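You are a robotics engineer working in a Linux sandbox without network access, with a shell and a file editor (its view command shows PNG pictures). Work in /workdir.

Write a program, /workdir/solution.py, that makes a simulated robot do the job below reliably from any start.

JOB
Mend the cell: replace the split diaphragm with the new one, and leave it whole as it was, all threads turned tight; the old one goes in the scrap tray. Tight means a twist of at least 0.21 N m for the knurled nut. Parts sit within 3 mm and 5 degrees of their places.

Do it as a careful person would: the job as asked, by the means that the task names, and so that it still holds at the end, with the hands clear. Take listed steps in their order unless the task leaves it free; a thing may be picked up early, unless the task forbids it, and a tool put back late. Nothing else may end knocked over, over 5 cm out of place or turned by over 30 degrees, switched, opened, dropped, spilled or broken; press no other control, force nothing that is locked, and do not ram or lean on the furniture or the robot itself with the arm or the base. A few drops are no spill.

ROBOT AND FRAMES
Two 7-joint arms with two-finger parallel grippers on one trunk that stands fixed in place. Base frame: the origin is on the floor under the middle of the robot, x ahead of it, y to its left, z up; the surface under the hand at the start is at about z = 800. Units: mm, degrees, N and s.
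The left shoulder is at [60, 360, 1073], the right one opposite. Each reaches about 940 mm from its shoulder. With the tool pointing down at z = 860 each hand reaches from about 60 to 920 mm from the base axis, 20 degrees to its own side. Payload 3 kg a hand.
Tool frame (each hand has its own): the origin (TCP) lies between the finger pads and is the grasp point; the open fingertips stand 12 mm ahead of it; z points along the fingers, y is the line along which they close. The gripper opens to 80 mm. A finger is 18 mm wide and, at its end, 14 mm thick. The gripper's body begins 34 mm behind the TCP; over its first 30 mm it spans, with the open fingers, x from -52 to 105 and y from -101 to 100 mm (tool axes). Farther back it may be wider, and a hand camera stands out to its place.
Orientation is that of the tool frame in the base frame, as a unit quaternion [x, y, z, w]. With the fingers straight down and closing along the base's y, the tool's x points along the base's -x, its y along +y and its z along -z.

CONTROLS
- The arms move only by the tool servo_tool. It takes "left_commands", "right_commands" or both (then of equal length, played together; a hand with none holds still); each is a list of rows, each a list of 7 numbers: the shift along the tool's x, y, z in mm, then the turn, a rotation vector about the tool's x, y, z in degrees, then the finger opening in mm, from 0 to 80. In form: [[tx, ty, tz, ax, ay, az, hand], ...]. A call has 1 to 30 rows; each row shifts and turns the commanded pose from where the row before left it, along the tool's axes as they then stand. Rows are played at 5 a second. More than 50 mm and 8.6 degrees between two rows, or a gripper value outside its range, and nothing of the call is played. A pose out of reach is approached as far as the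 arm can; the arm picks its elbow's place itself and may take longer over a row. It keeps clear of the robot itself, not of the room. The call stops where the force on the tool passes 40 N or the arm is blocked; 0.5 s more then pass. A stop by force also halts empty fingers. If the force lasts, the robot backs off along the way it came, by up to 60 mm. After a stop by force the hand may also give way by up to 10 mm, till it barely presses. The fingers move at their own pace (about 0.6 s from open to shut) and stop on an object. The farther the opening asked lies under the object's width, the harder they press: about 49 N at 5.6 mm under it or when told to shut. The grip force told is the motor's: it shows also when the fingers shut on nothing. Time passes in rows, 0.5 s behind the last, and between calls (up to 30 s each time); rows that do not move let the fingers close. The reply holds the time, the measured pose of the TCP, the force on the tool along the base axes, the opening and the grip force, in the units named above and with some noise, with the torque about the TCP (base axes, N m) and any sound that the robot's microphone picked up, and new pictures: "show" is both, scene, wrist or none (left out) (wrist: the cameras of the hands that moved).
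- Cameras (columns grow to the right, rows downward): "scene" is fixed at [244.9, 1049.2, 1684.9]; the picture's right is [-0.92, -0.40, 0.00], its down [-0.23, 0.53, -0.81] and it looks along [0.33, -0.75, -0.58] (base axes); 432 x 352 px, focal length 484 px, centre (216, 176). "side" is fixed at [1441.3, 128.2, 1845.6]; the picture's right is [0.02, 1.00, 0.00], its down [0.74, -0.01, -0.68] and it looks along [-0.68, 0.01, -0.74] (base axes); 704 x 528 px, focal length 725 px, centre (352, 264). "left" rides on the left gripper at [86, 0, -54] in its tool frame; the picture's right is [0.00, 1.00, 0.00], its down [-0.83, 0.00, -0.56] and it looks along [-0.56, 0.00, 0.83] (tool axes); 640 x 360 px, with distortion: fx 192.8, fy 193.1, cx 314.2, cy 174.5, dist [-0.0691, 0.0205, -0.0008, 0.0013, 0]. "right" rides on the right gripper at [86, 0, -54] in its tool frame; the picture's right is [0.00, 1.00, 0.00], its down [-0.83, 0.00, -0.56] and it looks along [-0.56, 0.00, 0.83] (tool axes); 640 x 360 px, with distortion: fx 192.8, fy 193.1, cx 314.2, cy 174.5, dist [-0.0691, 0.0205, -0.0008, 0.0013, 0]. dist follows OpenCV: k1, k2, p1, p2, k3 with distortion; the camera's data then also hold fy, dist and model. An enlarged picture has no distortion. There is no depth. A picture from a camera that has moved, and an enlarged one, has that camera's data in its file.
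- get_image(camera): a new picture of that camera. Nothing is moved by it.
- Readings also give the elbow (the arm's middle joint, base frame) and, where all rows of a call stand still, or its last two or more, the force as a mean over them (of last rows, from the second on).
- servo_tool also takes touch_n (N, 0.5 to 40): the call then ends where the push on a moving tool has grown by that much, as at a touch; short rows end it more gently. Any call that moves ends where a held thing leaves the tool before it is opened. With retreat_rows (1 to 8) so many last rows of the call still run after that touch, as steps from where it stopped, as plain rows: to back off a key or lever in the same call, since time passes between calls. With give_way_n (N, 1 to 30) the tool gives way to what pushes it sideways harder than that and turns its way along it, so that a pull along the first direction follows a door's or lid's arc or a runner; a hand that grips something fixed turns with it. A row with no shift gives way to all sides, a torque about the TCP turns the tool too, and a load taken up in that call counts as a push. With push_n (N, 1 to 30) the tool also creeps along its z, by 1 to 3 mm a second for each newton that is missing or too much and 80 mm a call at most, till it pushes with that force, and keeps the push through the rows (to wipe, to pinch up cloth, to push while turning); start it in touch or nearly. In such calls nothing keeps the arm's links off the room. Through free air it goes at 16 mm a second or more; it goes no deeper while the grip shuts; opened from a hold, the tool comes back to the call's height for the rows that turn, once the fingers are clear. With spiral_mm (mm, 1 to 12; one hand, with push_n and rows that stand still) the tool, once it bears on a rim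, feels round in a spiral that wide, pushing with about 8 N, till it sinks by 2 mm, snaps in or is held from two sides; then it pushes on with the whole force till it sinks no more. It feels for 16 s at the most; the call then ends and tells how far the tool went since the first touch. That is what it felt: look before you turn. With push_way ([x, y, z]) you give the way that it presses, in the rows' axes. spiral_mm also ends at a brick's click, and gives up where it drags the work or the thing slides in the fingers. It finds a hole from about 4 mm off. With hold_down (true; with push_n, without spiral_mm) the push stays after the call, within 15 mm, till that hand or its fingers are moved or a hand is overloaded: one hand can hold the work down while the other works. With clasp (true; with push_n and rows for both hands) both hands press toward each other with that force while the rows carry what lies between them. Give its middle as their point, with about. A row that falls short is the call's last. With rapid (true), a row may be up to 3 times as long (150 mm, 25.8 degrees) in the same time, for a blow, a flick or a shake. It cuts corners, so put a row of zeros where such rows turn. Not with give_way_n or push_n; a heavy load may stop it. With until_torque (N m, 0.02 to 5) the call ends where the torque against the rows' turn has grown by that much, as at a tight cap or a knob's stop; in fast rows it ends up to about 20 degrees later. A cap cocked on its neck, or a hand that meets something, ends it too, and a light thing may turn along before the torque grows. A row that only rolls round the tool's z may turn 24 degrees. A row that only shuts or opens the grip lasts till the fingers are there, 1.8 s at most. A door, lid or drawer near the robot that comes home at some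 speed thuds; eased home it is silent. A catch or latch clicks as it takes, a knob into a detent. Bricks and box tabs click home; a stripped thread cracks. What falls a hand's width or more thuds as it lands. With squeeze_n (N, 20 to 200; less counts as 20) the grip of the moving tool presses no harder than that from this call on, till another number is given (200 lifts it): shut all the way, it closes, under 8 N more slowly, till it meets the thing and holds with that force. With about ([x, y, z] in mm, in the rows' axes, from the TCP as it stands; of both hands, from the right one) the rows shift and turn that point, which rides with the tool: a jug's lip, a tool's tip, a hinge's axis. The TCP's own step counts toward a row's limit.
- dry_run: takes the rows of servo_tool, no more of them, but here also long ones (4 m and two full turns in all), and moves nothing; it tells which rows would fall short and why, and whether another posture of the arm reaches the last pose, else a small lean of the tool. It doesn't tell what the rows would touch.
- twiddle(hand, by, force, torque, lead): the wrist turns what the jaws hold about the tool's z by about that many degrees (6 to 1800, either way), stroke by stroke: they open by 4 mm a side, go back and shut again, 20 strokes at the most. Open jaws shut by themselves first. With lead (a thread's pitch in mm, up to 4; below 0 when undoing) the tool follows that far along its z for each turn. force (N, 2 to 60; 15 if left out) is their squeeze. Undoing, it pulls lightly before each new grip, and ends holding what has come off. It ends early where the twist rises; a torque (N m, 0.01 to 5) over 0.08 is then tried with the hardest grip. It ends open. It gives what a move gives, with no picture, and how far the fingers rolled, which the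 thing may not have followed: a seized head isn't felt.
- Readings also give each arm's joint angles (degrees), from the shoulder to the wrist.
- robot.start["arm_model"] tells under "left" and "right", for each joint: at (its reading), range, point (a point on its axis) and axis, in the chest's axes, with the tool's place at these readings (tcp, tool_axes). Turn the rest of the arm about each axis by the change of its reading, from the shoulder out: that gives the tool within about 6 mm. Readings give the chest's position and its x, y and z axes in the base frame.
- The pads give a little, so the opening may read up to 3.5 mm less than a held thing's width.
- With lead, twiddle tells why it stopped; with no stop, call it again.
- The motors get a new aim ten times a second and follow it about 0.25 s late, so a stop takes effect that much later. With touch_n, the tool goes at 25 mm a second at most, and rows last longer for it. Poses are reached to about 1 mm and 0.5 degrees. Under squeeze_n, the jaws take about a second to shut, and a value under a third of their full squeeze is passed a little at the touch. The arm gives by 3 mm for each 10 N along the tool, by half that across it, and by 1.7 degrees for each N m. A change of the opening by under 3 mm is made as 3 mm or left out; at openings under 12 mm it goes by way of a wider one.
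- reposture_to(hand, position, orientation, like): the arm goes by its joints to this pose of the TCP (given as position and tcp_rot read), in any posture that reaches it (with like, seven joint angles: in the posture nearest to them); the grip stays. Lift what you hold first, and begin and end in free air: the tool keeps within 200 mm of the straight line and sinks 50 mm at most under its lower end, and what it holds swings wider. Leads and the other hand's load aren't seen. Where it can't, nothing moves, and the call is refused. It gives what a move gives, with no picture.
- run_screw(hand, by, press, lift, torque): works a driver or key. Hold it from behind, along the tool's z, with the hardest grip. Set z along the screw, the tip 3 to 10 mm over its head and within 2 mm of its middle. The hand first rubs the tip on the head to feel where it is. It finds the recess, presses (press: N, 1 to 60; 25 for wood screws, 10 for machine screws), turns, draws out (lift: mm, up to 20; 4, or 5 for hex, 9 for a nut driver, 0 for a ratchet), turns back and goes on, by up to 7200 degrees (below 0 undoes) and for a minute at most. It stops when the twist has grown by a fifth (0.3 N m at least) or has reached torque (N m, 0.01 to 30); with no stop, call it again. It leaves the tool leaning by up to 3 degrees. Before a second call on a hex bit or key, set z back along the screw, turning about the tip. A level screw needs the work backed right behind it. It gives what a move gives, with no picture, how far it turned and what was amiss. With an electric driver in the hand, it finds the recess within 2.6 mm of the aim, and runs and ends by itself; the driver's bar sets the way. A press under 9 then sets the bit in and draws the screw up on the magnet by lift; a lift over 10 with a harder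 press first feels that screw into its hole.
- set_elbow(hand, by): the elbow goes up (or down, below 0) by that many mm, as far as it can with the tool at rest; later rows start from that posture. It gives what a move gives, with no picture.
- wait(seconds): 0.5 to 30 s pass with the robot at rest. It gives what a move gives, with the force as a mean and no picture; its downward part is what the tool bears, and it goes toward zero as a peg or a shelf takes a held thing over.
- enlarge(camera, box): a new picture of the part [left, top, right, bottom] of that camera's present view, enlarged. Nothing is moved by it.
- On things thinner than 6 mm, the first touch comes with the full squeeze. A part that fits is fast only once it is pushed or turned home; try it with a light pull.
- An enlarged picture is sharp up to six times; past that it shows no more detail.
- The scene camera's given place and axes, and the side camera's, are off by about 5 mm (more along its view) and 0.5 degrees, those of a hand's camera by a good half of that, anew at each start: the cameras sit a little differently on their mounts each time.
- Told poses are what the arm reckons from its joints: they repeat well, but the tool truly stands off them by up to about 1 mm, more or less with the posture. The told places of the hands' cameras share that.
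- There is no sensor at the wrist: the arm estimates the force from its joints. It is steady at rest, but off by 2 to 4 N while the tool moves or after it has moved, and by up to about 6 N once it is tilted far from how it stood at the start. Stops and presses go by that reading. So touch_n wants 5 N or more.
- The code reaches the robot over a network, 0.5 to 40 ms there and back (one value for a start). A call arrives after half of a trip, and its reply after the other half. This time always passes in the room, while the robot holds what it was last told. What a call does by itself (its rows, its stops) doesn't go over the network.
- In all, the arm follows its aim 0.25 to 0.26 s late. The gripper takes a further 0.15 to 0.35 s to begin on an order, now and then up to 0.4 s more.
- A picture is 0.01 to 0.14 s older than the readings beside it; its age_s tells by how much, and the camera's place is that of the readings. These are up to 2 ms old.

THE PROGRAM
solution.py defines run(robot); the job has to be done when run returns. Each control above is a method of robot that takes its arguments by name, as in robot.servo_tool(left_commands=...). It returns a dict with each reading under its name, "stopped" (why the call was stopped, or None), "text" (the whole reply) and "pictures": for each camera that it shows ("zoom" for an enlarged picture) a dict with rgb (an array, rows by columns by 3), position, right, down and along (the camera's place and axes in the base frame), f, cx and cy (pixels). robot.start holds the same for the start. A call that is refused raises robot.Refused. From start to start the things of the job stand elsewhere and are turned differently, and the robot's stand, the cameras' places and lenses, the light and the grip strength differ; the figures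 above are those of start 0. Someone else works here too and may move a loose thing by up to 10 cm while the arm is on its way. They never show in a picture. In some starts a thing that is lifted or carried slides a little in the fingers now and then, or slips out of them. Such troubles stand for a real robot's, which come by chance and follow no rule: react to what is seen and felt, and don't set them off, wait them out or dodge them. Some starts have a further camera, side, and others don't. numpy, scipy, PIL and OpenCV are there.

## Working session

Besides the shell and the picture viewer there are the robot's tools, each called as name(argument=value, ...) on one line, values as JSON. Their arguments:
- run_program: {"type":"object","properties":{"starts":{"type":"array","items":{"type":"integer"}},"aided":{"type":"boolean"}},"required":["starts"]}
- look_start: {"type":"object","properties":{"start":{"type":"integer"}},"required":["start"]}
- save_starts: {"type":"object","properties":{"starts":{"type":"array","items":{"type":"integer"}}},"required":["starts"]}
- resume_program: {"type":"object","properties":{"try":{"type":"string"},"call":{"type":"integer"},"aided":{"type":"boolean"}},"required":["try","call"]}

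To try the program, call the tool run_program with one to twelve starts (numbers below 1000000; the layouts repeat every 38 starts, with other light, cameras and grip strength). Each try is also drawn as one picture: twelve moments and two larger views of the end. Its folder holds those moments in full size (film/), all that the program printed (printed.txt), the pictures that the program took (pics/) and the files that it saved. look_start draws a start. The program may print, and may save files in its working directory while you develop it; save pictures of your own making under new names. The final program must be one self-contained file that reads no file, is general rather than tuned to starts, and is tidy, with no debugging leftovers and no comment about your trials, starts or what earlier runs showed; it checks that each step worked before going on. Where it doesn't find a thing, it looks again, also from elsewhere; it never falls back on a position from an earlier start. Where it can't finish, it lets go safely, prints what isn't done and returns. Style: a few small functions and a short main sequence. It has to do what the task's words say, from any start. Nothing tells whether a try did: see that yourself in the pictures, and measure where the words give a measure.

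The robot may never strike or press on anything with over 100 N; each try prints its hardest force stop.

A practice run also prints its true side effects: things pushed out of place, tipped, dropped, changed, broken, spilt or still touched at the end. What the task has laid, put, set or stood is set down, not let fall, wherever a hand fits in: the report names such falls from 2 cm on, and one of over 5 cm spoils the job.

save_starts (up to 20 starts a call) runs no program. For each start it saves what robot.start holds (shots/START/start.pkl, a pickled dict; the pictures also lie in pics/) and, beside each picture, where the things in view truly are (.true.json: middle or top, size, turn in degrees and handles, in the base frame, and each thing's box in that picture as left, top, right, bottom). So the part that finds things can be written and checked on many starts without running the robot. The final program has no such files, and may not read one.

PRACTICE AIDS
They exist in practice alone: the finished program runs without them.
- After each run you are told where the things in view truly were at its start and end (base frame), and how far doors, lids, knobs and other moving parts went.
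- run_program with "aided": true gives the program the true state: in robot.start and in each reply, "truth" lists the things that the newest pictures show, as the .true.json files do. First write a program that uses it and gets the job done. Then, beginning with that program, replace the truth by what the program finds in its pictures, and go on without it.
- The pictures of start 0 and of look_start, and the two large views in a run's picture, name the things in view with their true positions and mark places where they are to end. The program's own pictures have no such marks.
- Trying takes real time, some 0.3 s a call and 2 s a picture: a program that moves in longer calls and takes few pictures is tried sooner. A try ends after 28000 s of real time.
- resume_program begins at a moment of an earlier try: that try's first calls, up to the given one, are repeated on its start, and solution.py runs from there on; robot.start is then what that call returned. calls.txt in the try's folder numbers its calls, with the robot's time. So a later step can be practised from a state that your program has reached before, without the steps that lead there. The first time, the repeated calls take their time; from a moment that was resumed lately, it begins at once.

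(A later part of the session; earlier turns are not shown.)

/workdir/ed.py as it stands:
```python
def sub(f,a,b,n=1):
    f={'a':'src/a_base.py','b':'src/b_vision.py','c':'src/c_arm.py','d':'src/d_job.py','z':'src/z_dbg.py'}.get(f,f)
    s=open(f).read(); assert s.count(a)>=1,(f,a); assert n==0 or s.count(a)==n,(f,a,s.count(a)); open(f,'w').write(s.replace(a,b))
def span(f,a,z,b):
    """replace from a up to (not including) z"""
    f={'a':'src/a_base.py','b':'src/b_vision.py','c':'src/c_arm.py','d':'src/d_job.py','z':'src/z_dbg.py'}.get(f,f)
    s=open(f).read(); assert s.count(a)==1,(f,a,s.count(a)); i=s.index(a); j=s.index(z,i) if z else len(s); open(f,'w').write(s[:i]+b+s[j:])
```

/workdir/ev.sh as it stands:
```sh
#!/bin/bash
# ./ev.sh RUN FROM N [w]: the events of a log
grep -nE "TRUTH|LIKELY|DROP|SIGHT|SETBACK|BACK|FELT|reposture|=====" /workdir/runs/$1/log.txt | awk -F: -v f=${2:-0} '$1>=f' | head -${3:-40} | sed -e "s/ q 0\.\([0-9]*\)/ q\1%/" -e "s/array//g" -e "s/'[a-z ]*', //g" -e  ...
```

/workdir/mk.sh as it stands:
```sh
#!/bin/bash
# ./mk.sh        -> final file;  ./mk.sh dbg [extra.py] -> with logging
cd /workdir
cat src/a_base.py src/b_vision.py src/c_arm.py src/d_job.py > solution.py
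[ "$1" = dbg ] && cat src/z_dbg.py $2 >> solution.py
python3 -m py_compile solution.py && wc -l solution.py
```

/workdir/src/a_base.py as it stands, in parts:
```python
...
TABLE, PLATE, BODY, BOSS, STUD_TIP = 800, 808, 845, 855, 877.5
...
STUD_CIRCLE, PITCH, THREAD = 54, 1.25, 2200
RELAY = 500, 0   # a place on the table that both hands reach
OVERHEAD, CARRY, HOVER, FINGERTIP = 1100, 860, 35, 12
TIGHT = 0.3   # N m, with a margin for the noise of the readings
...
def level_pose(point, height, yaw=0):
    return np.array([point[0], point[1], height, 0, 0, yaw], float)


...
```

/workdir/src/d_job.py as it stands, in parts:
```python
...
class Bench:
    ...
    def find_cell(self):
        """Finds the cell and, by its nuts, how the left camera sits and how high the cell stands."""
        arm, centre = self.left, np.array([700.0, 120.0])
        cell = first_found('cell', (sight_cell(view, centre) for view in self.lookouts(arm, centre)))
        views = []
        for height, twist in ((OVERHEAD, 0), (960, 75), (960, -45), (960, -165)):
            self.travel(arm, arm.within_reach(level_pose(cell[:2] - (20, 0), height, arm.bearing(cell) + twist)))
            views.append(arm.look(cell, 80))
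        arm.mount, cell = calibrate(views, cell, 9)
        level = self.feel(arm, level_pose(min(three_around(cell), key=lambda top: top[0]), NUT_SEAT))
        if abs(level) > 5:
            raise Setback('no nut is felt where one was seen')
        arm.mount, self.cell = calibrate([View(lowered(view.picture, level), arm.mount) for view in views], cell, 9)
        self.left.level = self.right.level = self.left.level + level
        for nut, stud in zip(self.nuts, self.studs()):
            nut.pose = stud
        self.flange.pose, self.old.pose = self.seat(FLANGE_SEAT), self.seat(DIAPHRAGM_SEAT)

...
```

resume_program(try="037_start784", call=548, aided=true)

```text
start 784: the program ran to its end; ended at 1144 s after 254 calls; force stops 0; side effects: none; picture: runs/038_start784/film.png
truly, at the start (base frame, mm): new diaphragm middle [685.0, 56.0, 805.0], turned -45.0 degrees; clamp flange middle [796.0, 234.0, 869.0], turned -87.0 degrees; knurled nut middle [836.0, 236.0, 876.0], turned -87.0 degrees; knurled nut middle [758.0, 186.0, 876.0], turned -87.0 degrees; knurled nut middle [753.0, 279.0, 876.0], turned -87.0 degrees; split diaphragm middle [782.0, 234.0, 852.0], turned -87.0 degrees; scrap tray top [779.0, -97.0, 803.0], turned -87.0 degrees; scrap tray middle [779.0, -97.0, 815.0], turned -87.0 degrees
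truly, at the end (base frame, mm): new diaphragm middle [782.0, 234.0, 852.0], turned -20.0 degrees; clamp flange middle [795.0, 234.0, 869.0], turned -87.0 degrees; knurled nut middle [836.0, 236.0, 876.0], turned -30.0 degrees; knurled nut middle [758.0, 186.0, 876.0], turned -48.0 degrees; knurled nut middle [753.0, 279.0, 876.0], turned -49.0 degrees; split diaphragm middle [779.0, -95.0, 809.0], turned -113.0 degrees; scrap tray top [779.0, -97.0, 803.0], turned -87.0 degrees
truly, parts that move: lab balance tare button slides from 0 (shut) to 2 (open) mm: -0 at the start, -0 to -0 on the way, -0 at the end
nut 1 way -1 idle 0.17 [(876.0, -49.0)]
   [ 0.1  -0.28 -0.16 -0.08] [(876.0, -49.0)]
   [0.01 0.35 0.53 0.41] [(876.0, -50.0)]
   [0.38 0.27 0.25 0.09] [(876.0, -50.0)]
   [ 0.2  -0.07 -0.05 -0.17] [(876.0, -50.0)]
   [0.1  0.36 0.3  0.41] [(876.0, -50.0)]
   after [(876.0, -50.0)]
nut 1 way 1 idle 0.10 [(876.0, -50.0)]
   [-0.48 -0.34 -0.27 -0.06] [(876.0, -50.0)]
   [-0.02  0.04 -0.02  0.16] [(876.0, -50.0)]
   [-0.03 -0.26 -0.44 -0.45] [(876.0, -46.0)]
   [-0.17 -0.37  0.11 -0.06] [(876.0, -34.0)]
   [-0.04  0.08 -0.04  0.04] [(876.0, -21.0)]
   after [(876.0, -21.0)]
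nut 1 way -1 idle 0.13 [(876.0, -21.0)]
   [-0.13 -0.01  0.2   0.03] [(876.0, -33.0)]
   [0.19 0.16 0.34 0.37] [(876.0, -43.0)]
   [0.33 0.13 0.26 0.02] [(876.0, -44.0)]
   [-0.04  0.02  0.1   0.26] [(876.0, -44.0)]
   [0.4  0.57 0.58 0.44] [(876.0, -49.0)]
   after [(876.0, -49.0)]
nut 2 way 1 idle 0.15 [(876.0, -54.0)]
   [-0.34 -0.39 -0.26 -0.19] [(876.0, -42.0)]
   [-0.02 -0.14  0.07  0.02] [(876.0, -30.0)]
   [ 0.06 -0.01  0.08 -0.03] [(876.0, -18.0)]
   [ 0.06 -0.03 -0.   -0.  ] [(876.0, -6.0)]
   [ 0.04 -0.07 -0.1  -0.08] [(876.0, 7.0)]
   after [(876.0, 7.0)]
nut 2 way -1 idle 0.12 [(876.0, 7.0)]
   [-0.01  0.03 -0.02 -0.1 ] [(876.0, -6.0)]
   [-0.    0.02 -0.    0.03] [(876.0, -18.0)]
   [ 0.02  0.05 -0.02  0.1 ] [(876.0, -30.0)]
   [ 0.07  0.15  0.13 -0.02] [(876.0, -42.0)]
   [0.2  0.39 0.4  0.31] [(876.0, -48.0)]
   after [(876.0, -48.0)]
nut 0 way 1 idle 0.14 [(876.0, -37.0)]
   [-0.08 -0.26 -0.61 -0.39] [(876.0, -34.0)]
   [-0.27 -0.23 -0.18 -0.02] [(876.0, -21.0)]
   [-0.03 -0.12  0.05 -0.04] [(876.0, -8.0)]
   [ 0.02 -0.05  0.01 -0.24] [(876.0, 4.0)]
   [-0.06  0.09 -0.03  0.04] [(876.0, 16.0)]
   after [(876.0, 16.0)]
nut 0 way -1 idle 0.13 [(876.0, 16.0)]
   [ 0.    0.05 -0.01  0.14] [(876.0, 4.0)]
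   [0.   0.08 0.14 0.07] [(876.0, -8.0)]
   [0.05 0.08 0.05 0.17] [(876.0, -20.0)]
   [0.27 0.2  0.35 0.31] [(876.0, -30.0)]
   [0.31 0.21 0.14 0.06] [(876.0, -30.0)]
   after [(876.0, -30.0)]
The cell is mended.
```

```bash
cd /workdir && grep -l Traceback runs/*/log.txt | tr '\n' ' '; cat exp_slip.py; cat > /tmp/e.py <<'E'
from ed import *
sub('a', "RELAY = 500, 0   # a place on the table that both hands reach\n", "AHEAD = 700, 120   # the middle of the space before the robot that is searched for the cell\nRELAY = 500, 0     # a place on the table that both hands reach\n")
sub('d', "arm, centre = self.left, np.array([700.0, 120.0])", "arm, centre = self.left, level_pose(AHEAD, TABLE)")
E
PYTHONPATH=. python3 /tmp/e.py; ./mk.sh dbg exp_slip.py
```

```text
runs/019_start0/log.txt runs/019_start13/log.txt runs/020_start46/log.txt runs/020_start76/log.txt 
# experiment: let go of things on purpose on the way, to practise the recovery
_play = Arm.play
def _play2(s, rows, **o):
    rows = np.array(rows, float); rng = _S.setdefault('rng', np.random.default_rng(int(s.grey.sum() * 77 + s.aim[0] * 1000)))
    way = np.cumsum(np.linalg.norm(rows[:, :3], axis=1)); at = rng.exponential(650)
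    if s.load and way[-1] > 18 and at < way[-1] and o.get('touch_n') in (None, 10, 20) and _S.get('slips', 0) < 6:
        _S['slips'] = _S.get('slips', 0) + 1
        k = int(np.searchsorted(way, at)); rows = rows[:k + 1]; rows[max(0, k - 1):, 6] = s.load.width + 6
        _play(s, np.vstack([rows, [0, 0, 0, 0, 0, 0, s.load.width + 6]])[:30], **o)
        _log('DROP', s.load.name, 'at', s.pose()[:3] - np.r_[_S['bench'].cell[:2], 0])
        _play(s, [[0, 0, -12, 0, 0, 0, s.load.width + 6]]); _play(s, [[0, 0, 0, 0, 0, 0, s.gap]]); s.reading['stopped'] = 'let go on purpose'
    else: _play(s, rows, **o)
Arm.play = _play2
1428 solution.py
```

run_program(starts=[1902,1904,1907,1909,1913,1916,1919,1922,1925,1929,1933,1936], aided=true)

```text
start 1902: the program ran to its end; ended at 1091 s after 600 calls; force stops 0; side effects: none; picture: runs/039_start1902/film.png
truly, at the start (base frame, mm): new diaphragm middle [672.0, 82.0, 805.0], turned 119.0 degrees; clamp flange middle [771.0, 225.0, 869.0], turned -83.0 degrees; knurled nut middle [811.0, 230.0, 876.0], turned -83.0 degrees; knurled nut middle [737.0, 174.0, 876.0], turned -83.0 degrees; knurled nut middle [726.0, 266.0, 876.0], turned -83.0 degrees; split diaphragm middle [758.0, 223.0, 852.0], turned -83.0 degrees; scrap tray top [787.0, -46.0, 803.0], turned -178.0 degrees
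truly, at the end (base frame, mm): new diaphragm middle [758.0, 223.0, 852.0], turned 79.0 degrees; clamp flange middle [772.0, 224.0, 869.0], turned -83.0 degrees; knurled nut middle [811.0, 230.0, 876.0], turned 36.0 degrees; knurled nut middle [737.0, 174.0, 876.0], turned -67.0 degrees; knurled nut middle [726.0, 266.0, 876.0], turned 49.0 degrees; split diaphragm middle [787.0, -46.0, 809.0], turned 16.0 degrees; scrap tray top [786.0, -47.0, 803.0], turned -178.0 degrees
A try to lay the nut aside failed: the nut slipped out of the fingers.
A try to lay the nut aside failed: the nut slipped out of the fingers.
A try to scrap the split diaphragm failed: the split diaphragm slipped out of the fingers.
A try to scrap the split diaphragm failed: the split diaphragm slipped out of the fingers.
A try to scrap the split diaphragm failed: the split diaphragm slipped out of the fingers.
A try to fit the new diaphragm failed: the new diaphragm slipped out of the fingers.
A nut is tight: it withstood 0.48 N m.
A nut is tight: it withstood 0.42 N m.
A nut is tight: it withstood 0.46 N m.
The cell is mended.

start 1904: the program ran to its end; ended at 1377 s after 732 calls; force stops 0; side effects: none; picture: runs/039_start1904/film.png
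truly, at the start (base frame, mm): new diaphragm middle [484.0, -223.0, 805.0], turned 147.0 degrees; clamp flange middle [655.0, -32.0, 869.0], turned -96.0 degrees; knurled nut middle [696.0, -37.0, 876.0], turned -96.0 degrees; knurled nut middle [610.0, -75.0, 876.0], turned -96.0 degrees; knurled nut middle [621.0, 18.0, 876.0], turned -96.0 degrees; split diaphragm middle [642.0, -31.0, 852.0], turned -96.0 degrees; scrap tray top [587.0, -357.0, 803.0], turned -96.0 degrees; scrap tray middle [587.0, -357.0, 815.0], turned -96.0 degrees
truly, at the end (base frame, mm): new diaphragm middle [643.0, -31.0, 852.0], turned 140.0 degrees; clamp flange middle [656.0, -33.0, 869.0], turned -96.0 degrees; knurled nut middle [696.0, -37.0, 876.0], turned 27.0 degrees; knurled nut middle [610.0, -75.0, 876.0], turned -26.0 degrees; knurled nut middle [621.0, 18.0, 876.0], turned -49.0 degrees; split diaphragm middle [587.0, -357.0, 809.0], turned -92.0 degrees; scrap tray top [587.0, -357.0, 803.0], turned -96.0 degrees; retest tray middle [503.0, -665.0, 817.0], turned -98.0 degrees; scrap tray middle [587.0, -357.0, 815.0], turned -96.0 degrees
A try to lay the nut aside failed: the nut slipped out of the fingers.
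A try to lay the nut aside failed: the nut slipped out of the fingers.
A try to lift the flange off failed: the flange slipped out of the fingers.
A try to fit the new diaphragm failed: the new diaphragm slipped out of the fingers.
A try to fit the new diaphragm failed: the new diaphragm does not come free.
A try to screw a nut on failed: the nut slipped out of the fingers.
A try to screw a nut on failed: the nut slipped out of the fingers.
A nut is tight: it withstood 0.47 N m.
A nut is tight: it withstood 0.43 N m.
A nut is tight: it withstood 0.45 N m.
The cell is mended.

start 1907: the program ran to its end; ended at 679 s after 330 calls; force stops 0; side effects: none; picture: runs/039_start1907/film.png
truly, at the start (base frame, mm): new diaphragm middle [864.0, 149.0, 805.0], turned 16.0 degrees; clamp flange middle [796.0, 294.0, 869.0], turned -83.0 degrees; knurled nut middle [836.0, 299.0, 876.0], turned -83.0 degrees; knurled nut middle [761.0, 243.0, 876.0], turned -83.0 degrees; knurled nut middle [750.0, 336.0, 876.0], turned -83.0 degrees; scrap tray top [692.0, 34.0, 803.0], turned -20.0 degrees; scrap tray middle [692.0, 34.0, 815.0], turned -20.0 degrees
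truly, at the end (base frame, mm): new diaphragm middle [891.0, 332.0, 805.0], turned 33.0 degrees; clamp flange middle [806.0, 474.0, 810.0], turned -89.0 degrees; knurled nut middle [692.0, 433.0, 810.0], turned -131.0 degrees; knurled nut middle [622.0, 423.0, 810.0], turned -112.0 degrees; knurled nut middle [691.0, 502.0, 810.0], turned -88.0 degrees; split diaphragm middle [707.0, 65.0, 809.0], turned -127.0 degrees; scrap tray top [692.0, 34.0, 803.0], turned -20.0 degrees
A try to lift the flange off failed: the flange slipped out of the fingers.
A try to scrap the split diaphragm failed: the split diaphragm slipped out of the fingers.
A try to scrap the split diaphragm failed: the split diaphragm slipped out of the fingers.
A try to fit the new diaphragm failed: the new diaphragm slipped out of the fingers.
A try to fit the new diaphragm failed: no hand gets at the tumbled new diaphragm.
A try to fit the new diaphragm failed: no hand gets at the tumbled new diaphragm.
A try to fit the new diaphragm failed: no hand gets at the tumbled new diaphragm.
A try to fit the new diaphragm failed: no hand gets at the tumbled new diaphragm.
A try to fit the new diaphragm failed: no hand gets at the tumbled new diaphragm.
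A try to fit the new diaphragm failed: no hand gets at the tumbled new diaphragm.
A try to fit the new diaphragm failed: no hand gets at the tumbled new diaphragm.
A try to fit the new diaphragm failed: no hand gets at the tumbled new diaphragm.
A try to fit the new diaphragm failed: no hand gets at the tumbled new diaphragm.
Not done: fit the new diaphragm, and all steps after it.

start 1909: the program ran to its end; ended at 798 s after 383 calls; force stops 0; side effects: none; picture: runs/039_start1909/film.png
truly, at the start (base frame, mm): new diaphragm middle [784.0, -139.0, 805.0], turned 30.0 degrees; clamp flange middle [763.0, 44.0, 869.0], turned -93.0 degrees; knurled nut middle [804.0, 42.0, 876.0], turned -93.0 degrees; knurled nut middle [720.0, -1.0, 876.0], turned -93.0 degrees; knurled nut middle [725.0, 93.0, 876.0], turned -93.0 degrees; split diaphragm middle [750.0, 45.0, 852.0], turned -93.0 degrees; scrap tray top [712.0, -284.0, 803.0], turned -93.0 degrees; scrap tray middle [712.0, -284.0, 815.0], turned -93.0 degrees
truly, at the end (base frame, mm): new diaphragm middle [907.0, -157.0, 805.0], turned 144.0 degrees; clamp flange middle [704.0, 285.0, 810.0], turned -88.0 degrees; knurled nut middle [673.0, 184.0, 810.0], turned -21.0 degrees; knurled nut middle [609.0, 134.0, 810.0], turned -129.0 degrees; knurled nut middle [610.0, 214.0, 810.0], turned -133.0 degrees; split diaphragm middle [716.0, -285.0, 809.0], turned -143.0 degrees; scrap tray top [715.0, -288.0, 803.0], turned -93.0 degrees; retest tray middle [644.0, -596.0, 817.0], turned -95.0 degrees
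truly, parts that move: lab balance tare button slides from 0 (shut) to 2 (open) mm: -0 at the start, -0 to -0 on the way, -0 at the end
A try to lay the nut aside failed: the nut slipped out of the fingers.
A try to scrap the split diaphragm failed: the split diaphragm slipped out of the fingers.
A try to fit the new diaphragm failed: the new diaphragm is not where it was expected.
A try to fit the new diaphragm failed: the new diaphragm is not where it was expected.
A try to fit the new diaphragm failed: the new diaphragm slipped out of the fingers.
A try to fit the new diaphragm failed: the new diaphragm slipped out of the fingers.
A try to fit the new diaphragm failed: the right arm fell short.
A try to fit the new diaphragm failed: the right arm fell short.
A try to fit the new diaphragm failed: the right arm fell short.
A try to fit the new diaphragm failed: the right arm fell short.
A try to fit the new diaphragm failed: the right arm fell short.
A try to fit the new diaphragm failed: the right arm fell short.
Not done: fit the new diaphragm, and all steps after it.

start 1913: the program ran to its end; ended at 1559 s after 814 calls; force stops 0; side effects: none; picture: runs/039_start1913/film.png
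truly, at the start (base frame, mm): new diaphragm middle [828.0, -98.0, 805.0], turned 167.0 degrees; clamp flange middle [711.0, 103.0, 869.0], turned -91.0 degrees; knurled nut middle [752.0, 103.0, 876.0], turned -91.0 degrees; knurled nut middle [670.0, 57.0, 876.0], turned -91.0 degrees; knurled nut middle [671.0, 150.0, 876.0], turned -91.0 degrees; split diaphragm middle [698.0, 103.0, 852.0], turned -91.0 degrees; scrap tray top [579.0, -166.0, 803.0], turned -179.0 degrees; scrap tray middle [579.0, -166.0, 815.0], turned -179.0 degrees; retest tray middle [619.0, -541.0, 817.0], turned -93.0 degrees
truly, at the end (base frame, mm): new diaphragm middle [698.0, 103.0, 852.0], turned -86.0 degrees; clamp flange middle [712.0, 103.0, 869.0], turned -91.0 degrees; knurled nut middle [752.0, 103.0, 876.0], turned 104.0 degrees; knurled nut middle [670.0, 57.0, 876.0], turned -67.0 degrees; knurled nut middle [671.0, 150.0, 876.0], turned -61.0 degrees; split diaphragm middle [579.0, -164.0, 809.0], turned -114.0 degrees; scrap tray top [579.0, -166.0, 803.0], turned -179.0 degrees; retest tray middle [619.0, -541.0, 817.0], turned -93.0 degrees
A try to lay the nut aside failed: the nut slipped out of the fingers.
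A try to scrap the split diaphragm failed: the split diaphragm slipped out of the fingers.
A try to fit the new diaphragm failed: the new diaphragm slipped out of the fingers.
A try to fit the new diaphragm failed: the new diaphragm slipped out of the fingers.
A try to fit the new diaphragm failed: the new diaphragm slipped out of the fingers.
A try to fit the new diaphragm failed: the new diaphragm slipped out of the fingers.
A try to fit the new diaphragm failed: the new diaphragm slipped out of the fingers.
A try to screw a nut on failed: the nut slipped out of the fingers.
A nut is tight: it withstood 0.50 N m.
A nut is tight: it withstood 0.49 N m.
A nut is tight: it withstood 0.39 N m.
The cell is mended.

start 1916: the program ran to its end; ended at 929 s after 449 calls; force stops 0; side effects: none; picture: runs/039_start1916/film.png
truly, at the start (base frame, mm): new diaphragm middle [521.0, 195.0, 805.0], turned 127.0 degrees; clamp flange middle [675.0, 140.0, 869.0], turned -93.0 degrees; knurled nut middle [716.0, 138.0, 876.0], turned -93.0 degrees; knurled nut middle [632.0, 96.0, 876.0], turned -93.0 degrees; knurled nut middle [637.0, 189.0, 876.0], turned -93.0 degrees; split diaphragm middle [662.0, 141.0, 852.0], turned -93.0 degrees; scrap tray top [664.0, -72.0, 803.0], turned 37.0 degrees; scrap tray middle [664.0, -72.0, 815.0], turned 37.0 degrees; retest tray middle [554.0, -499.0, 817.0], turned -95.0 degrees; leaflet middle [947.0, 79.0, 933.0], turned -81.0 degrees
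truly, at the end (base frame, mm): new diaphragm middle [662.0, 141.0, 852.0], turned 151.0 degrees; clamp flange middle [675.0, 139.0, 869.0], turned -93.0 degrees; knurled nut middle [634.0, 44.0, 815.0], turned -113.0 degrees; knurled nut middle [592.0, 291.0, 810.0], turned -102.0 degrees; knurled nut middle [571.0, 552.0, 813.0], turned 104.0 degrees; split diaphragm middle [663.0, -73.0, 809.0], turned -150.0 degrees; scrap tray top [664.0, -72.0, 803.0], turned 37.0 degrees; retest tray middle [554.0, -499.0, 817.0], turned -95.0 degrees
A try to lay the nut aside failed: the nut slipped out of the fingers.
A try to undo a nut failed: the nut slipped out of the fingers.
A try to lay the nut aside failed: the nut slipped out of the fingers.
A try to lay the nut aside failed: the nut slipped out of the fingers.
A try to lift the flange off failed: the flange slipped out of the fingers.
A try to screw a nut on failed: the nut slipped out of the fingers.
A try to screw a nut on failed: no hand gets at the tumbled nut.
A try to screw a nut on failed: no hand gets at the tumbled nut.
A try to screw a nut on failed: no hand gets at the tumbled nut.
A try to screw a nut on failed: no hand gets at the tumbled nut.
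A try to screw a nut on failed: no hand gets at the tumbled nut.
A try to screw a nut on failed: no hand gets at the tumbled nut.
A try to screw a nut on failed: no hand gets at the tumbled nut.
A try to screw a nut on failed: no hand gets at the tumbled nut.
A try to screw a nut on failed: no hand gets at the tumbled nut.
Not done: screw a nut on, and all steps after it.

start 1919: the program ran to its end; ended at 1209 s after 677 calls; force stops 0; side effects: none; picture: runs/039_start1919/film.png
truly, at the start (base frame, mm): new diaphragm middle [806.0, -14.0, 805.0], turned 27.0 degrees; clamp flange middle [726.0, 160.0, 869.0], turned -89.0 degrees; knurled nut middle [766.0, 161.0, 876.0], turned -89.0 degrees; knurled nut middle [686.0, 113.0, 876.0], turned -89.0 degrees; knurled nut middle [684.0, 206.0, 876.0], turned -89.0 degrees; split diaphragm middle [712.0, 160.0, 852.0], turned -89.0 degrees; scrap tray top [663.0, -60.0, 803.0], turned 159.0 degrees; scrap tray middle [663.0, -60.0, 815.0], turned 159.0 degrees; retest tray middle [654.0, -486.0, 817.0], turned -91.0 degrees
truly, at the end (base frame, mm): new diaphragm middle [713.0, 160.0, 852.0], turned -7.0 degrees; clamp flange middle [726.0, 160.0, 869.0], turned -89.0 degrees; knurled nut middle [766.0, 161.0, 876.0], turned 117.0 degrees; knurled nut middle [686.0, 113.0, 876.0], turned 27.0 degrees; knurled nut middle [684.0, 206.0, 876.0], turned 44.0 degrees; split diaphragm middle [664.0, -60.0, 809.0], turned -150.0 degrees; scrap tray top [663.0, -60.0, 803.0], turned 159.0 degrees; retest tray middle [654.0, -486.0, 817.0], turned -91.0 degrees
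A try to lay the nut aside failed: the nut slipped out of the fingers.
A try to lay the nut aside failed: the nut slipped out of the fingers.
A try to lay the nut aside failed: the nut slipped out of the fingers.
A try to lift the flange off failed: the flange slipped out of the fingers.
A try to lift the flange off failed: the flange slipped out of the fingers.
A try to scrap the split diaphragm failed: the split diaphragm slipped out of the fingers.
A nut is tight: it withstood 0.46 N m.
A nut is tight: it withstood 0.45 N m.
A nut is tight: it withstood 0.43 N m.
The cell is mended.

start 1922: the program ran to its end; ended at 1393 s after 761 calls; force stops 0; side effects: none; picture: runs/039_start1922/film.png
truly, at the start (base frame, mm): new diaphragm middle [505.0, -74.0, 805.0], turned 134.0 degrees; clamp flange middle [656.0, 77.0, 869.0], turned -92.0 degrees; knurled nut middle [697.0, 76.0, 876.0], turned -92.0 degrees; knurled nut middle [615.0, 31.0, 876.0], turned -92.0 degrees; knurled nut middle [617.0, 125.0, 876.0], turned -92.0 degrees; split diaphragm middle [643.0, 77.0, 852.0], turned -92.0 degrees; scrap tray top [671.0, -132.0, 803.0], turned -163.0 degrees; scrap tray middle [671.0, -132.0, 815.0], turned -163.0 degrees; leaflet middle [949.0, 203.0, 933.0], turned -93.0 degrees
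truly, at the end (base frame, mm): new diaphragm middle [644.0, 77.0, 852.0], turned -149.0 degrees; clamp flange middle [657.0, 76.0, 869.0], turned -92.0 degrees; knurled nut middle [697.0, 76.0, 876.0], turned -135.0 degrees; knurled nut middle [615.0, 31.0, 876.0], turned -163.0 degrees; knurled nut middle [617.0, 125.0, 876.0], turned 43.0 degrees; split diaphragm middle [671.0, -132.0, 809.0], turned -110.0 degrees; scrap tray top [671.0, -132.0, 803.0], turned -163.0 degrees; retest tray middle [555.0, -566.0, 817.0], turned -94.0 degrees
A try to undo a nut failed: the nut slipped out of the fingers.
A try to lay the nut aside failed: the nut slipped out of the fingers.
A try to lay the nut aside failed: the nut slipped out of the fingers.
A try to fit the new diaphragm failed: the new diaphragm slipped out of the fingers.
A try to screw a nut on failed: the nut slipped out of the fingers.
A try to screw a nut on failed: the nut slipped out of the fingers.
A try to screw a nut on failed: the nut slipped out of the fingers.
A try to screw a nut on failed: the nut slipped out of the fingers.
A try to screw a nut on failed: the nut is not where it was expected.
A nut is tight: it withstood 0.48 N m.
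A nut is tight: it withstood 0.45 N m.
A nut is tight: it withstood 0.44 N m.
The cell is mended.

start 1925: the program ran to its end; ended at 956 s after 542 calls; force stops 0; side effects: none; picture: runs/039_start1925/film.png
truly, at the start (base frame, mm): new diaphragm middle [541.0, -110.0, 805.0], turned -116.0 degrees; clamp flange middle [704.0, 174.0, 869.0], turned -92.0 degrees; knurled nut middle [744.0, 173.0, 876.0], turned -92.0 degrees; knurled nut middle [662.0, 129.0, 876.0], turned -92.0 degrees; knurled nut middle [665.0, 222.0, 876.0], turned -92.0 degrees; split diaphragm middle [691.0, 175.0, 852.0], turned -92.0 degrees; scrap tray top [687.0, -50.0, 803.0], turned 54.0 degrees; scrap tray middle [687.0, -50.0, 815.0], turned 54.0 degrees; retest tray middle [597.0, -468.0, 817.0], turned -94.0 degrees
truly, at the end (base frame, mm): new diaphragm middle [690.0, 175.0, 852.0], turned -71.0 degrees; clamp flange middle [705.0, 174.0, 869.0], turned -92.0 degrees; knurled nut middle [744.0, 173.0, 876.0], turned -69.0 degrees; knurled nut middle [662.0, 129.0, 876.0], turned -73.0 degrees; knurled nut middle [665.0, 222.0, 876.0], turned 62.0 degrees; split diaphragm middle [689.0, -51.0, 809.0], turned -66.0 degrees; scrap tray top [688.0, -50.0, 803.0], turned 54.0 degrees; retest tray middle [597.0, -468.0, 817.0], turned -94.0 degrees
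A try to lay the nut aside failed: the nut slipped out of the fingers.
A try to lift the flange off failed: the flange slipped out of the fingers.
A nut is tight: it withstood 0.44 N m.
A nut is tight: it withstood 0.41 N m.
A nut is tight: it withstood 0.40 N m.
The cell is mended.

start 1929: the program ran to its end; ended at 1347 s after 729 calls; force stops 0; side effects: none; picture: runs/039_start1929/film.png
truly, at the start (base frame, mm): new diaphragm middle [719.0, 19.0, 805.0], turned 24.0 degrees; clamp flange middle [766.0, 174.0, 869.0], turned -91.0 degrees; knurled nut middle [807.0, 173.0, 876.0], turned -91.0 degrees; knurled nut middle [725.0, 128.0, 876.0], turned -91.0 degrees; knurled nut middle [726.0, 221.0, 876.0], turned -91.0 degrees; split diaphragm middle [753.0, 174.0, 852.0], turned -91.0 degrees; scrap tray top [727.0, -155.0, 803.0], turned -91.0 degrees; scrap tray middle [727.0, -155.0, 815.0], turned -91.0 degrees; retest tray middle [672.0, -470.0, 817.0], turned -93.0 degrees
truly, at the end (base frame, mm): new diaphragm middle [753.0, 174.0, 852.0], turned 22.0 degrees; clamp flange middle [766.0, 173.0, 869.0], turned -91.0 degrees; knurled nut middle [807.0, 173.0, 876.0], turned 80.0 degrees; knurled nut middle [725.0, 128.0, 876.0], turned -68.0 degrees; knurled nut middle [726.0, 221.0, 876.0], turned -62.0 degrees; split diaphragm middle [727.0, -155.0, 809.0], turned -114.0 degrees; scrap tray top [728.0, -155.0, 803.0], turned -91.0 degrees; retest tray middle [672.0, -470.0, 817.0], turned -93.0 degrees
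truly, parts that move: lab balance tare button slides from 0 (shut) to 2 (open) mm: -0 at the start, -0 to -0 on the way, -0 at the end
A try to lay the nut aside failed: the nut slipped out of the fingers.
A try to lift the flange off failed: the flange slipped out of the fingers.
A try to fit the new diaphragm failed: the new diaphragm slipped out of the fingers.
A try to fit the new diaphragm failed: the new diaphragm slipped out of the fingers.
A try to fit the new diaphragm failed: the new diaphragm slipped out of the fingers.
A try to fit the new diaphragm failed: the new diaphragm slipped out of the fingers.
A nut is tight: it withstood 0.43 N m.
A nut is tight: it withstood 0.42 N m.
A nut is tight: it withstood 0.38 N m.
The cell is mended.

start 1933: the program ran to its end; ended at 1013 s after 585 calls; force stops 0; side effects: none; picture: runs/039_start1933/film.png
truly, at the start (base frame, mm): new diaphragm middle [767.0, 153.0, 805.0], turned -7.0 degrees; clamp flange middle [661.0, 60.0, 869.0], turned -90.0 degrees; knurled nut middle [702.0, 60.0, 876.0], turned -90.0 degrees; knurled nut middle [620.0, 13.0, 876.0], turned -90.0 degrees; knurled nut middle [621.0, 107.0, 876.0], turned -90.0 degrees; split diaphragm middle [648.0, 60.0, 852.0], turned -90.0 degrees; scrap tray top [626.0, -270.0, 803.0], turned -90.0 degrees; scrap tray middle [626.0, -270.0, 815.0], turned -90.0 degrees
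truly, at the end (base frame, mm): new diaphragm middle [647.0, 60.0, 852.0], turned -2.0 degrees; clamp flange middle [661.0, 60.0, 869.0], turned -90.0 degrees; knurled nut middle [702.0, 60.0, 876.0], turned -34.0 degrees; knurled nut middle [620.0, 13.0, 876.0], turned -74.0 degrees; knurled nut middle [621.0, 107.0, 876.0], turned -77.0 degrees; split diaphragm middle [628.0, -270.0, 809.0], turned -85.0 degrees; scrap tray top [626.0, -270.0, 803.0], turned -90.0 degrees; retest tray middle [574.0, -585.0, 817.0], turned -92.0 degrees
truly, parts that move: lab balance tare button slides from 0 (shut) to 2 (open) mm: -0 at the start, -0 to -0 on the way, -0 at the end
A try to lay the nut aside failed: the nut slipped out of the fingers.
A try to scrap the split diaphragm failed: the right arm was stopped on its way.
A try to scrap the split diaphragm failed: the split diaphragm slipped out of the fingers.
A try to screw a nut on failed: the nut slipped out of the fingers.
A nut is tight: it withstood 0.49 N m.
A nut is tight: it withstood 0.49 N m.
A nut is tight: it withstood 0.36 N m.
The cell is mended.

start 1936: the program ran to its end; ended at 983 s after 558 calls; force stops 0; side effects: none; picture: runs/039_start1936/film.png
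truly, at the start (base frame, mm): new diaphragm middle [774.0, 56.0, 805.0], turned -55.0 degrees; clamp flange middle [671.0, 11.0, 869.0], turned -85.0 degrees; knurled nut middle [712.0, 14.0, 876.0], turned -85.0 degrees; knurled nut middle [635.0, -39.0, 876.0], turned -85.0 degrees; knurled nut middle [627.0, 55.0, 876.0], turned -85.0 degrees; split diaphragm middle [658.0, 10.0, 852.0], turned -85.0 degrees; scrap tray top [622.0, -165.0, 803.0], turned -159.0 degrees; scrap tray middle [622.0, -165.0, 815.0], turned -159.0 degrees
truly, at the end (base frame, mm): new diaphragm middle [658.0, 10.0, 852.0], turned -42.0 degrees; clamp flange middle [672.0, 11.0, 869.0], turned -85.0 degrees; knurled nut middle [712.0, 14.0, 876.0], turned -66.0 degrees; knurled nut middle [635.0, -39.0, 876.0], turned -58.0 degrees; knurled nut middle [627.0, 55.0, 876.0], turned -63.0 degrees; split diaphragm middle [621.0, -165.0, 809.0], turned -44.0 degrees; scrap tray top [622.0, -165.0, 803.0], turned -159.0 degrees; retest tray middle [639.0, -638.0, 817.0], turned -87.0 degrees; poplin length middle [446.0, 800.0, 800.0], its own corners [[272.0, 950.0, 801.0], [307.0, 629.0, 801.0], [609.0, 655.0, 801.0], [574.0, 976.0, 801.0]], 100% lying open
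A try to lift the flange off failed: the flange slipped out of the fingers.
A try to lift the flange off failed: the flange slipped out of the fingers.
A try to screw a nut on failed: the nut is not where it was expected.
A nut is tight: it withstood 0.44 N m.
A nut is tight: it withstood 0.47 N m.
A nut is tight: it withstood 0.42 N m.
The cell is mended.
```

```bash
cd /workdir; grep -c DROP runs/039_*/log.txt | tr '\n' ' '; for r in 1907 1909 1916; do echo "== $r"; n=$(grep -n "=====" runs/039_start$r/log.txt | tail -1 | cut -d: -f1); ./ev.sh 039_start$r $n 34 190; done
```

```text
runs/039_start1902/log.txt:6 runs/039_start1904/log.txt:6 runs/039_start1907/log.txt:4 runs/039_start1909/log.txt:4 runs/039_start1913/log.txt:6 runs/039_start1916/log.txt:4 runs/039_start1919/log.txt:6 runs/039_start1922/log.txt:6 runs/039_start1925/log.txt:2 runs/039_start1929/log.txt:6 runs/039_start1933/log.txt:1 runs/039_start1936/log.txt:2 == 1907
256: 478 ===== fit the new diaphragm call 245
260: 491 SIGHT #249 new diaphragm 1 near [863 148 812] -> OK mid [864 148 805] tilt [0 149] yaw 67 q94% e8 [[864,149,805],0]
267: 504 DROP new diaphragm at [1 -4 898]
270: 505 SETBACK the new diaphragm slipped out of the fingers
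274: 511 TRUTH [[891,332,805],180,[707,65,809],0]
275: 511 LIKELY #261 new diaphragm [[891,330,805],[839,323,860],[771,288,860]]
278: 517 SIGHT #265 new diaphragm 2 near [891 330 807] -> OK mid [891 330 804] tilt [178 180] yaw -52 q83% e14 rival 4 10 [[891,332,805],180]
279: 517 SETBACK no hand gets at the tumbled new diaphragm
283: 529 TRUTH [[891,332,805],180,[707,65,809],0]
284: 529 LIKELY #269 new diaphragm [[890,332,805],[852,329,860],[780,293,860]]
287: 535 SIGHT #273 new diaphragm 2 near [890 332 807] -> OK mid [890 330 804] tilt [178 175] yaw -52 q85% e14 rival 4 10 [[891,332,805],180]
288: 535 SETBACK no hand gets at the tumbled new diaphragm
292: 547 TRUTH [[891,332,805],180,[707,65,809],0]
293: 547 LIKELY #277 new diaphragm [[890,332,805],[852,329,860],[779,296,860]]
296: 553 SIGHT #281 new diaphragm 2 near [890 332 807] -> OK mid [890 330 804] tilt [178 174] yaw -52 q86% e14 rival 4 10 [[891,332,805],180]
297: 553 SETBACK no hand gets at the tumbled new diaphragm
301: 565 TRUTH [[891,332,805],180,[707,65,809],0]
302: 565 LIKELY #285 new diaphragm [[891,332,805],[852,329,860],[779,296,860]]
305: 571 SIGHT #289 new diaphragm 2 near [891 332 807] -> OK mid [890 330 804] tilt [179 -98] yaw 128 q84% e14 rival 4 10 [[891,332,805],180]
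306: 571 SETBACK no hand gets at the tumbled new diaphragm
310: 584 TRUTH [[891,332,805],180,[707,65,809],0]
311: 584 LIKELY #293 new diaphragm [[891,332,805],[852,329,860],[779,296,860]]
314: 590 SIGHT #297 new diaphragm 2 near [891 332 807] -> OK mid [890 331 806] tilt [174 -128] yaw 328 q76% e13 rival 5 9 [[891,332,805],180]
315: 590 SETBACK no hand gets at the tumbled new diaphragm
319: 603 TRUTH [[891,332,805],180,[707,65,809],0]
320: 603 LIKELY #301 new diaphragm [[891,330,805],[852,329,860],[779,296,860]]
323: 609 SIGHT #305 new diaphragm 2 near [891 330 807] -> OK mid [890 330 804] tilt [179 177] yaw 148 q86% e14 rival 0 10 [[891,332,805],180]
324: 609 SETBACK no hand gets at the tumbled new diaphragm
328: 622 TRUTH [[891,332,805],180,[707,65,809],0]
329: 622 LIKELY #309 new diaphragm [[891,332,805],[852,329,860],[779,294,860]]
332: 628 SIGHT #313 new diaphragm 2 near [891 332 807] -> OK mid [890 330 804] tilt [179 140] yaw 148 q84% e14 rival 5 9 [[891,332,805],180]
333: 628 SETBACK no hand gets at the tumbled new diaphragm
337: 641 TRUTH [[891,332,805],180,[707,65,809],0]
338: 641 LIKELY #317 new diaphragm [[891,332,805],[852,329,860],[779,296,860]]
== 1909
312: 607 ===== fit the new diaphragm call 304
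315: 613 SIGHT #307 new diaphragm 1 near [783 -139 809] -> NONE mid [785 -137 802] tilt [2 26] yaw 177 q0% e0 [[784,-139,805],0]
316: 613 SETBACK the new diaphragm is not where it was expected
321: 625 TRUTH [[784,-139,805],0,[716,-285,809],0]
322: 625 LIKELY #312 new diaphragm [[782,-139,805],[690,284,805],[752,-139,805]]
327: 640 SIGHT #318 new diaphragm 2 near [782 -139 807] -> OK mid [783 -139 804] tilt [4 16] yaw 417 q92% e10 rival 169 7 [[784,-139,805],0]
330: 652 SIGHT #321 new diaphragm 1 near [783 -139 810] -> NONE mid [785 -137 802] tilt [3 18] yaw 417 q0% e0 [[784,-139,805],0]
331: 652 SETBACK the new diaphragm is not where it was expected
336: 664 TRUTH [[784,-139,805],0,[716,-285,809],0]
337: 664 LIKELY #326 new diaphragm [[783,-138,805],[989,-235,805],[690,284,805]]
343: 680 SIGHT #333 new diaphragm 2 near [783 -138 807] -> OK mid [784 -138 804] tilt [2 12] yaw 477 q94% e11 rival 176 7 [[784,-139,805],0]
346: 692 SIGHT #336 new diaphragm 1 near [784 -138 809] -> OK mid [784 -139 805] tilt [0 -151] yaw 477 q95% e8 [[784,-139,805],0]
353: 702 DROP new diaphragm at [-31 -151 860]
356: 704 SETBACK the new diaphragm slipped out of the fingers
361: 717 TRUTH [[729,-111,805],0,[716,-285,809],0]
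362: 717 LIKELY #349 new diaphragm [[728,-109,805],[692,286,805],[972,-345,805]]
366: 723 SIGHT #354 new diaphragm 2 near [728 -109 807] -> OK mid [728 -110 805] tilt [0 151] yaw 22 q97% e12 rival 167 7 [[729,-111,805],0]
370: 735 SIGHT #358 new diaphragm 1 near [728 -110 811] -> OK mid [728 -110 805] tilt [1 126] yaw 22 q95% e8 [[729,-111,805],0]
377: 747 DROP new diaphragm at [-4 -28 909]
380: 749 SETBACK the new diaphragm slipped out of the fingers
384: 754 TRUTH [[907,-157,805],0,[716,-285,809],0]
385: 754 LIKELY #370 new diaphragm [[905,-156,805],[741,41,860],[690,284,805]]
390: 768 SIGHT #376 new diaphragm 2 near [905 -156 807] -> OK mid [907 -157 805] tilt [2 55] yaw -59 q84% e10 rival 178 9 [[907,-157,805],0]
392: 779 SETBACK the right arm fell short
394: 782 SETBACK the right arm fell short
396: 784 SETBACK the right arm fell short
398: 787 SETBACK the right arm fell short
400: 790 SETBACK the right arm fell short
402: 793 SETBACK the right arm fell short
== 1916
342: 643 ===== screw a nut on call 327
345: 648 SIGHT #330 nut 1 near [868 371 814] -> OK mid [872 361 813] tilt [90 -67] yaw 292 q87% e10 [[873,363,813],90]
361: 682 TRUTH [[469,0,810],0,[592,291,810],0,[571,552,813],90]
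362: 682 LIKELY #346 nut [[469,-0,810],[665,63,810],[581,306,810]]
367: 690 SIGHT #352 nut 2 near [469 -0 816] -> OK mid [468 0 809] tilt [2 128] yaw 94 q91% e14 rival 25 8 [[469,0,810],0]
371: 705 SIGHT #356 nut 1 near [468 0 819] -> OK mid [468 0 810] tilt [1 85] yaw 94 q92% e10 [[469,0,810],0]
379: 718 DROP nut at [-70 -71 932]
382: 719 SETBACK the nut slipped out of the fingers
386: 724 TRUTH [[634,44,815],151,[592,291,810],0,[571,552,813],90]
387: 724 LIKELY #369 nut [[628,45,810],[662,63,810],[629,66,865]]
390: 731 SIGHT #373 nut 2 near [628 45 816] -> OK mid [633 44 815] tilt [150 -92] yaw 268 q76% e15 rival 38 7 [[634,44,815],151]
391: 731 SETBACK no hand gets at the tumbled nut
396: 748 TRUTH [[634,44,815],151,[592,291,810],0,[571,552,813],90]
397: 748 LIKELY #378 nut [[634,41,810],[661,63,810],[634,65,865]]
400: 754 SIGHT #382 nut 2 near [634 41 816] -> OK mid [633 43 814] tilt [151 -92] yaw 606 q82% e16 rival 159 7 [[634,44,815],151]
401: 754 SETBACK no hand gets at the tumbled nut
405: 770 TRUTH [[634,44,815],151,[592,291,810],0,[571,552,813],90]
406: 770 LIKELY #386 nut [[634,41,810],[661,65,810],[634,65,865]]
409: 776 SIGHT #390 nut 2 near [634 41 816] -> OK mid [633 43 814] tilt [150 -92] yaw 646 q82% e16 rival 178 7 [[634,44,815],151]
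410: 776 SETBACK no hand gets at the tumbled nut
415: 793 TRUTH [[634,44,815],151,[592,291,810],0,[571,552,813],90]
416: 793 LIKELY #395 nut [[628,45,810],[661,65,810],[634,65,865]]
419: 800 SIGHT #399 nut 2 near [628 45 816] -> OK mid [633 44 815] tilt [150 -92] yaw 646 q83% e17 rival 24 8 [[634,44,815],151]
420: 800 SETBACK no hand gets at the tumbled nut
425: 816 TRUTH [[634,44,815],151,[592,291,810],0,[571,552,813],90]
426: 816 LIKELY #404 nut [[634,41,810],[661,63,810],[634,65,865]]
430: 823 SIGHT #409 nut 2 near [634 41 816] -> OK mid [633 43 814] tilt [150 -92] yaw 966 q83% e16 rival 178 7 [[634,44,815],151]
431: 823 SETBACK no hand gets at the tumbled nut
436: 839 TRUTH [[634,44,815],151,[592,291,810],0,[571,552,813],90]
437: 839 LIKELY #414 nut [[634,41,810],[661,65,810],[634,65,865]]
441: 846 SIGHT #419 nut 2 near [634 41 816] -> OK mid [633 43 815] tilt [151 -96] yaw 988 q76% e15 rival 179 6 [[634,44,815],151]
442: 846 SETBACK no hand gets at the tumbled nut
447: 862 TRUTH [[634,44,815],151,[592,291,810],0,[571,552,813],90]
448: 862 LIKELY #424 nut [[629,47,810],[668,63,810],[634,65,865]]
```

```bash
cd /workdir && grep -n -B5 -A1 "SETBACK the right arm was stopped" runs/039_start1933/log.txt | cut -c1-260; grep -n -B4 "SETBACK the right arm fell" runs/039_start1909/log.txt | head -14 | cut -c1-420
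```

```text
203- 407.0   #197 r 3 {'touch_n': 8} p [647.6, 59.7, 865.7] F [0.5, -0.1, 0.5] T [0.0, 0.1, -0.05] o 68.1 0.0 j [25, 45, 14, 83, -12, 53, -18]  
204- 407.9   #198 r 2 {'touch_n': 8} p [646.5, 60.5, 861.3] F [-0.4, 0.4, -0.2] T [0.12, -0.02, -0.07] o 68.1 0.0 j [25, 46, 14, 83, -12, 53, -17]  
205- 409.0   #199 r 1 {'squeeze_n': 45} p [646.9, 60.2, 861.4] F [-0.8, 0.3, -0.4] T [0.11, -0.1, -0.12] o 52.4 40.9 j [25, 46, 14, 83, -12, 53, -17]  
206- 411.4   #200 r 9 {'touch_n': 20} p [646.7, 60.4, 896.8] F [-0.7, 0.2, -0.8] T [0.06, -0.12, -0.07] o 52.4 40.5 j [25, 42, 14, 83, -12, 56, -18]  
207- 414.0   #201 r 25 {} p [637.3, -92.5, 903.9] F [0.0, 0.0, -0.5] T [0.05, -0.13, -0.09] o 44.4 1.5 j [12, 27, 14, 108, -8, 46, -28] stopped in row 11 (right hand): the held thing left the tool; the commanded pose is now th ['heard: thud']
208: 414.0 SETBACK the right arm was stopped on its way
209- 417.7   #202 r 16 {} p [625.2, -271.6, 990.4] F [-1.3, -0.1, -0.7] T [0.04, -0.23, -0.09] o 44.6 0.1 j [4, 9, 4, 119, -1, 51, 0]  
388- 766.1   #373 r 23 {} p [833.1, -175.4, 936.0] F [-1.3, -0.5, -0.2] T [0.17, -0.2, -0.03] o 79.6 0.1 j [13, 60, 1, 45, -1, 75, -45]  
389- 768.7   #375 r 10 {'rapid': True} p [831.5, -174.8, 935.3] F [-0.4, 0.5, 0.1] T [0.08, -0.07, 0.02] o 79.6 0.0 j [18, 59, -11, 47, 10, 75, 42]  
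390- 768.7 SIGHT #376 new diaphragm 2 near [ 905.4  -156.45  807.  ] -> OK mid [ 907.6  -157.53  805.31] tilt [ 2. 55.] yaw -59 q84% e10 rival 178 9.0 [('new diaph', [907.0, -157.0, 805.0], 0)]
391- 779.5   #377 r 18 {'rapid': True} p [835.6, -174.0, 934.7] F [-0.5, 0.0, -0.6] T [-0.02, -0.04, -0.01] o 79.6 0.1 j [16, 68, -8, 29, 8, 84, 29]  ['right hand out of reach, approached as far as the arm can: row 3 (row 3: the arm is stretched; short by 2.0 mm and 3.0 degrees)']
392: 779.5 SETBACK the right arm fell short
393- 782.1   #378 r 17 {'rapid': True} p [829.8, -175.1, 935.4] F [0.6, 0.5, 0.2] T [0.08, 0.06, -0.04] o 79.6 0.0 j [15, 68, -6, 30, 7, 85, 18]  ['right hand out of reach, approached as far as the arm can: row 3 (row 3: the arm is stretched; short by 5.0 mm and 7.0 degrees)']
394: 782.1 SETBACK the right arm fell short
395- 784.8   #379 r 17 {'rapid': True} p [822.4, -176.9, 934.1] F [-0.7, 1.1, -0.8] T [-0.12, 0.0, -0.03] o 79.6 0.0 j [13, 68, 2, 29, -1, 88, 7]  ['right hand out of reach, approached as far as the arm can: row 3 (row 3: the arm is stretched; short by 3.0 mm and 3.0 degrees)']
396: 784.8 SETBACK the right arm fell short
397- 787.6   #380 r 16 {'rapid': True} p [815.6, -178.7, 934.2] F [-0.5, -0.4, -1.4] T [0.07, -0.09, -0.17] o 79.6 0.1 j [13, 66, 2, 32, -3, 88, -4]  ['right hand out of reach, approached as far as the arm can: row 3 (row 3: the arm is stretched; short by 4.0 mm and 5.0 degrees)']
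398: 787.6 SETBACK the right arm fell short
399- 790.1   #381 r 15 {'rapid': True} p [812.4, -179.2, 934.3] F [-0.3, -0.2, 0.5] T [0.17, -0.08, -0.11] o 79.6 0.1 j [13, 68, 3, 28, -5, 91, -13]  ['right hand out of reach, approached as far as the arm can: row 3 (row 3: the arm is stretched; short by 6.0 mm and 8.0 degrees)']
400: 790.1 SETBACK the right arm fell short
401- 793.0   #382 r 15 {'rapid': True} p [807.9, -180.0, 933.9] F [-1.2, 0.2, -0.8] T [0.05, 0.05, -0.15] o 79.6 0.0 j [15, 72, 1, 22, -6, 95, -26]  ['right hand out of reach, approached as far as the arm can: row 3 (row 3: the arm is stretched; short by 4.0 mm and 3.0 degrees)']
```

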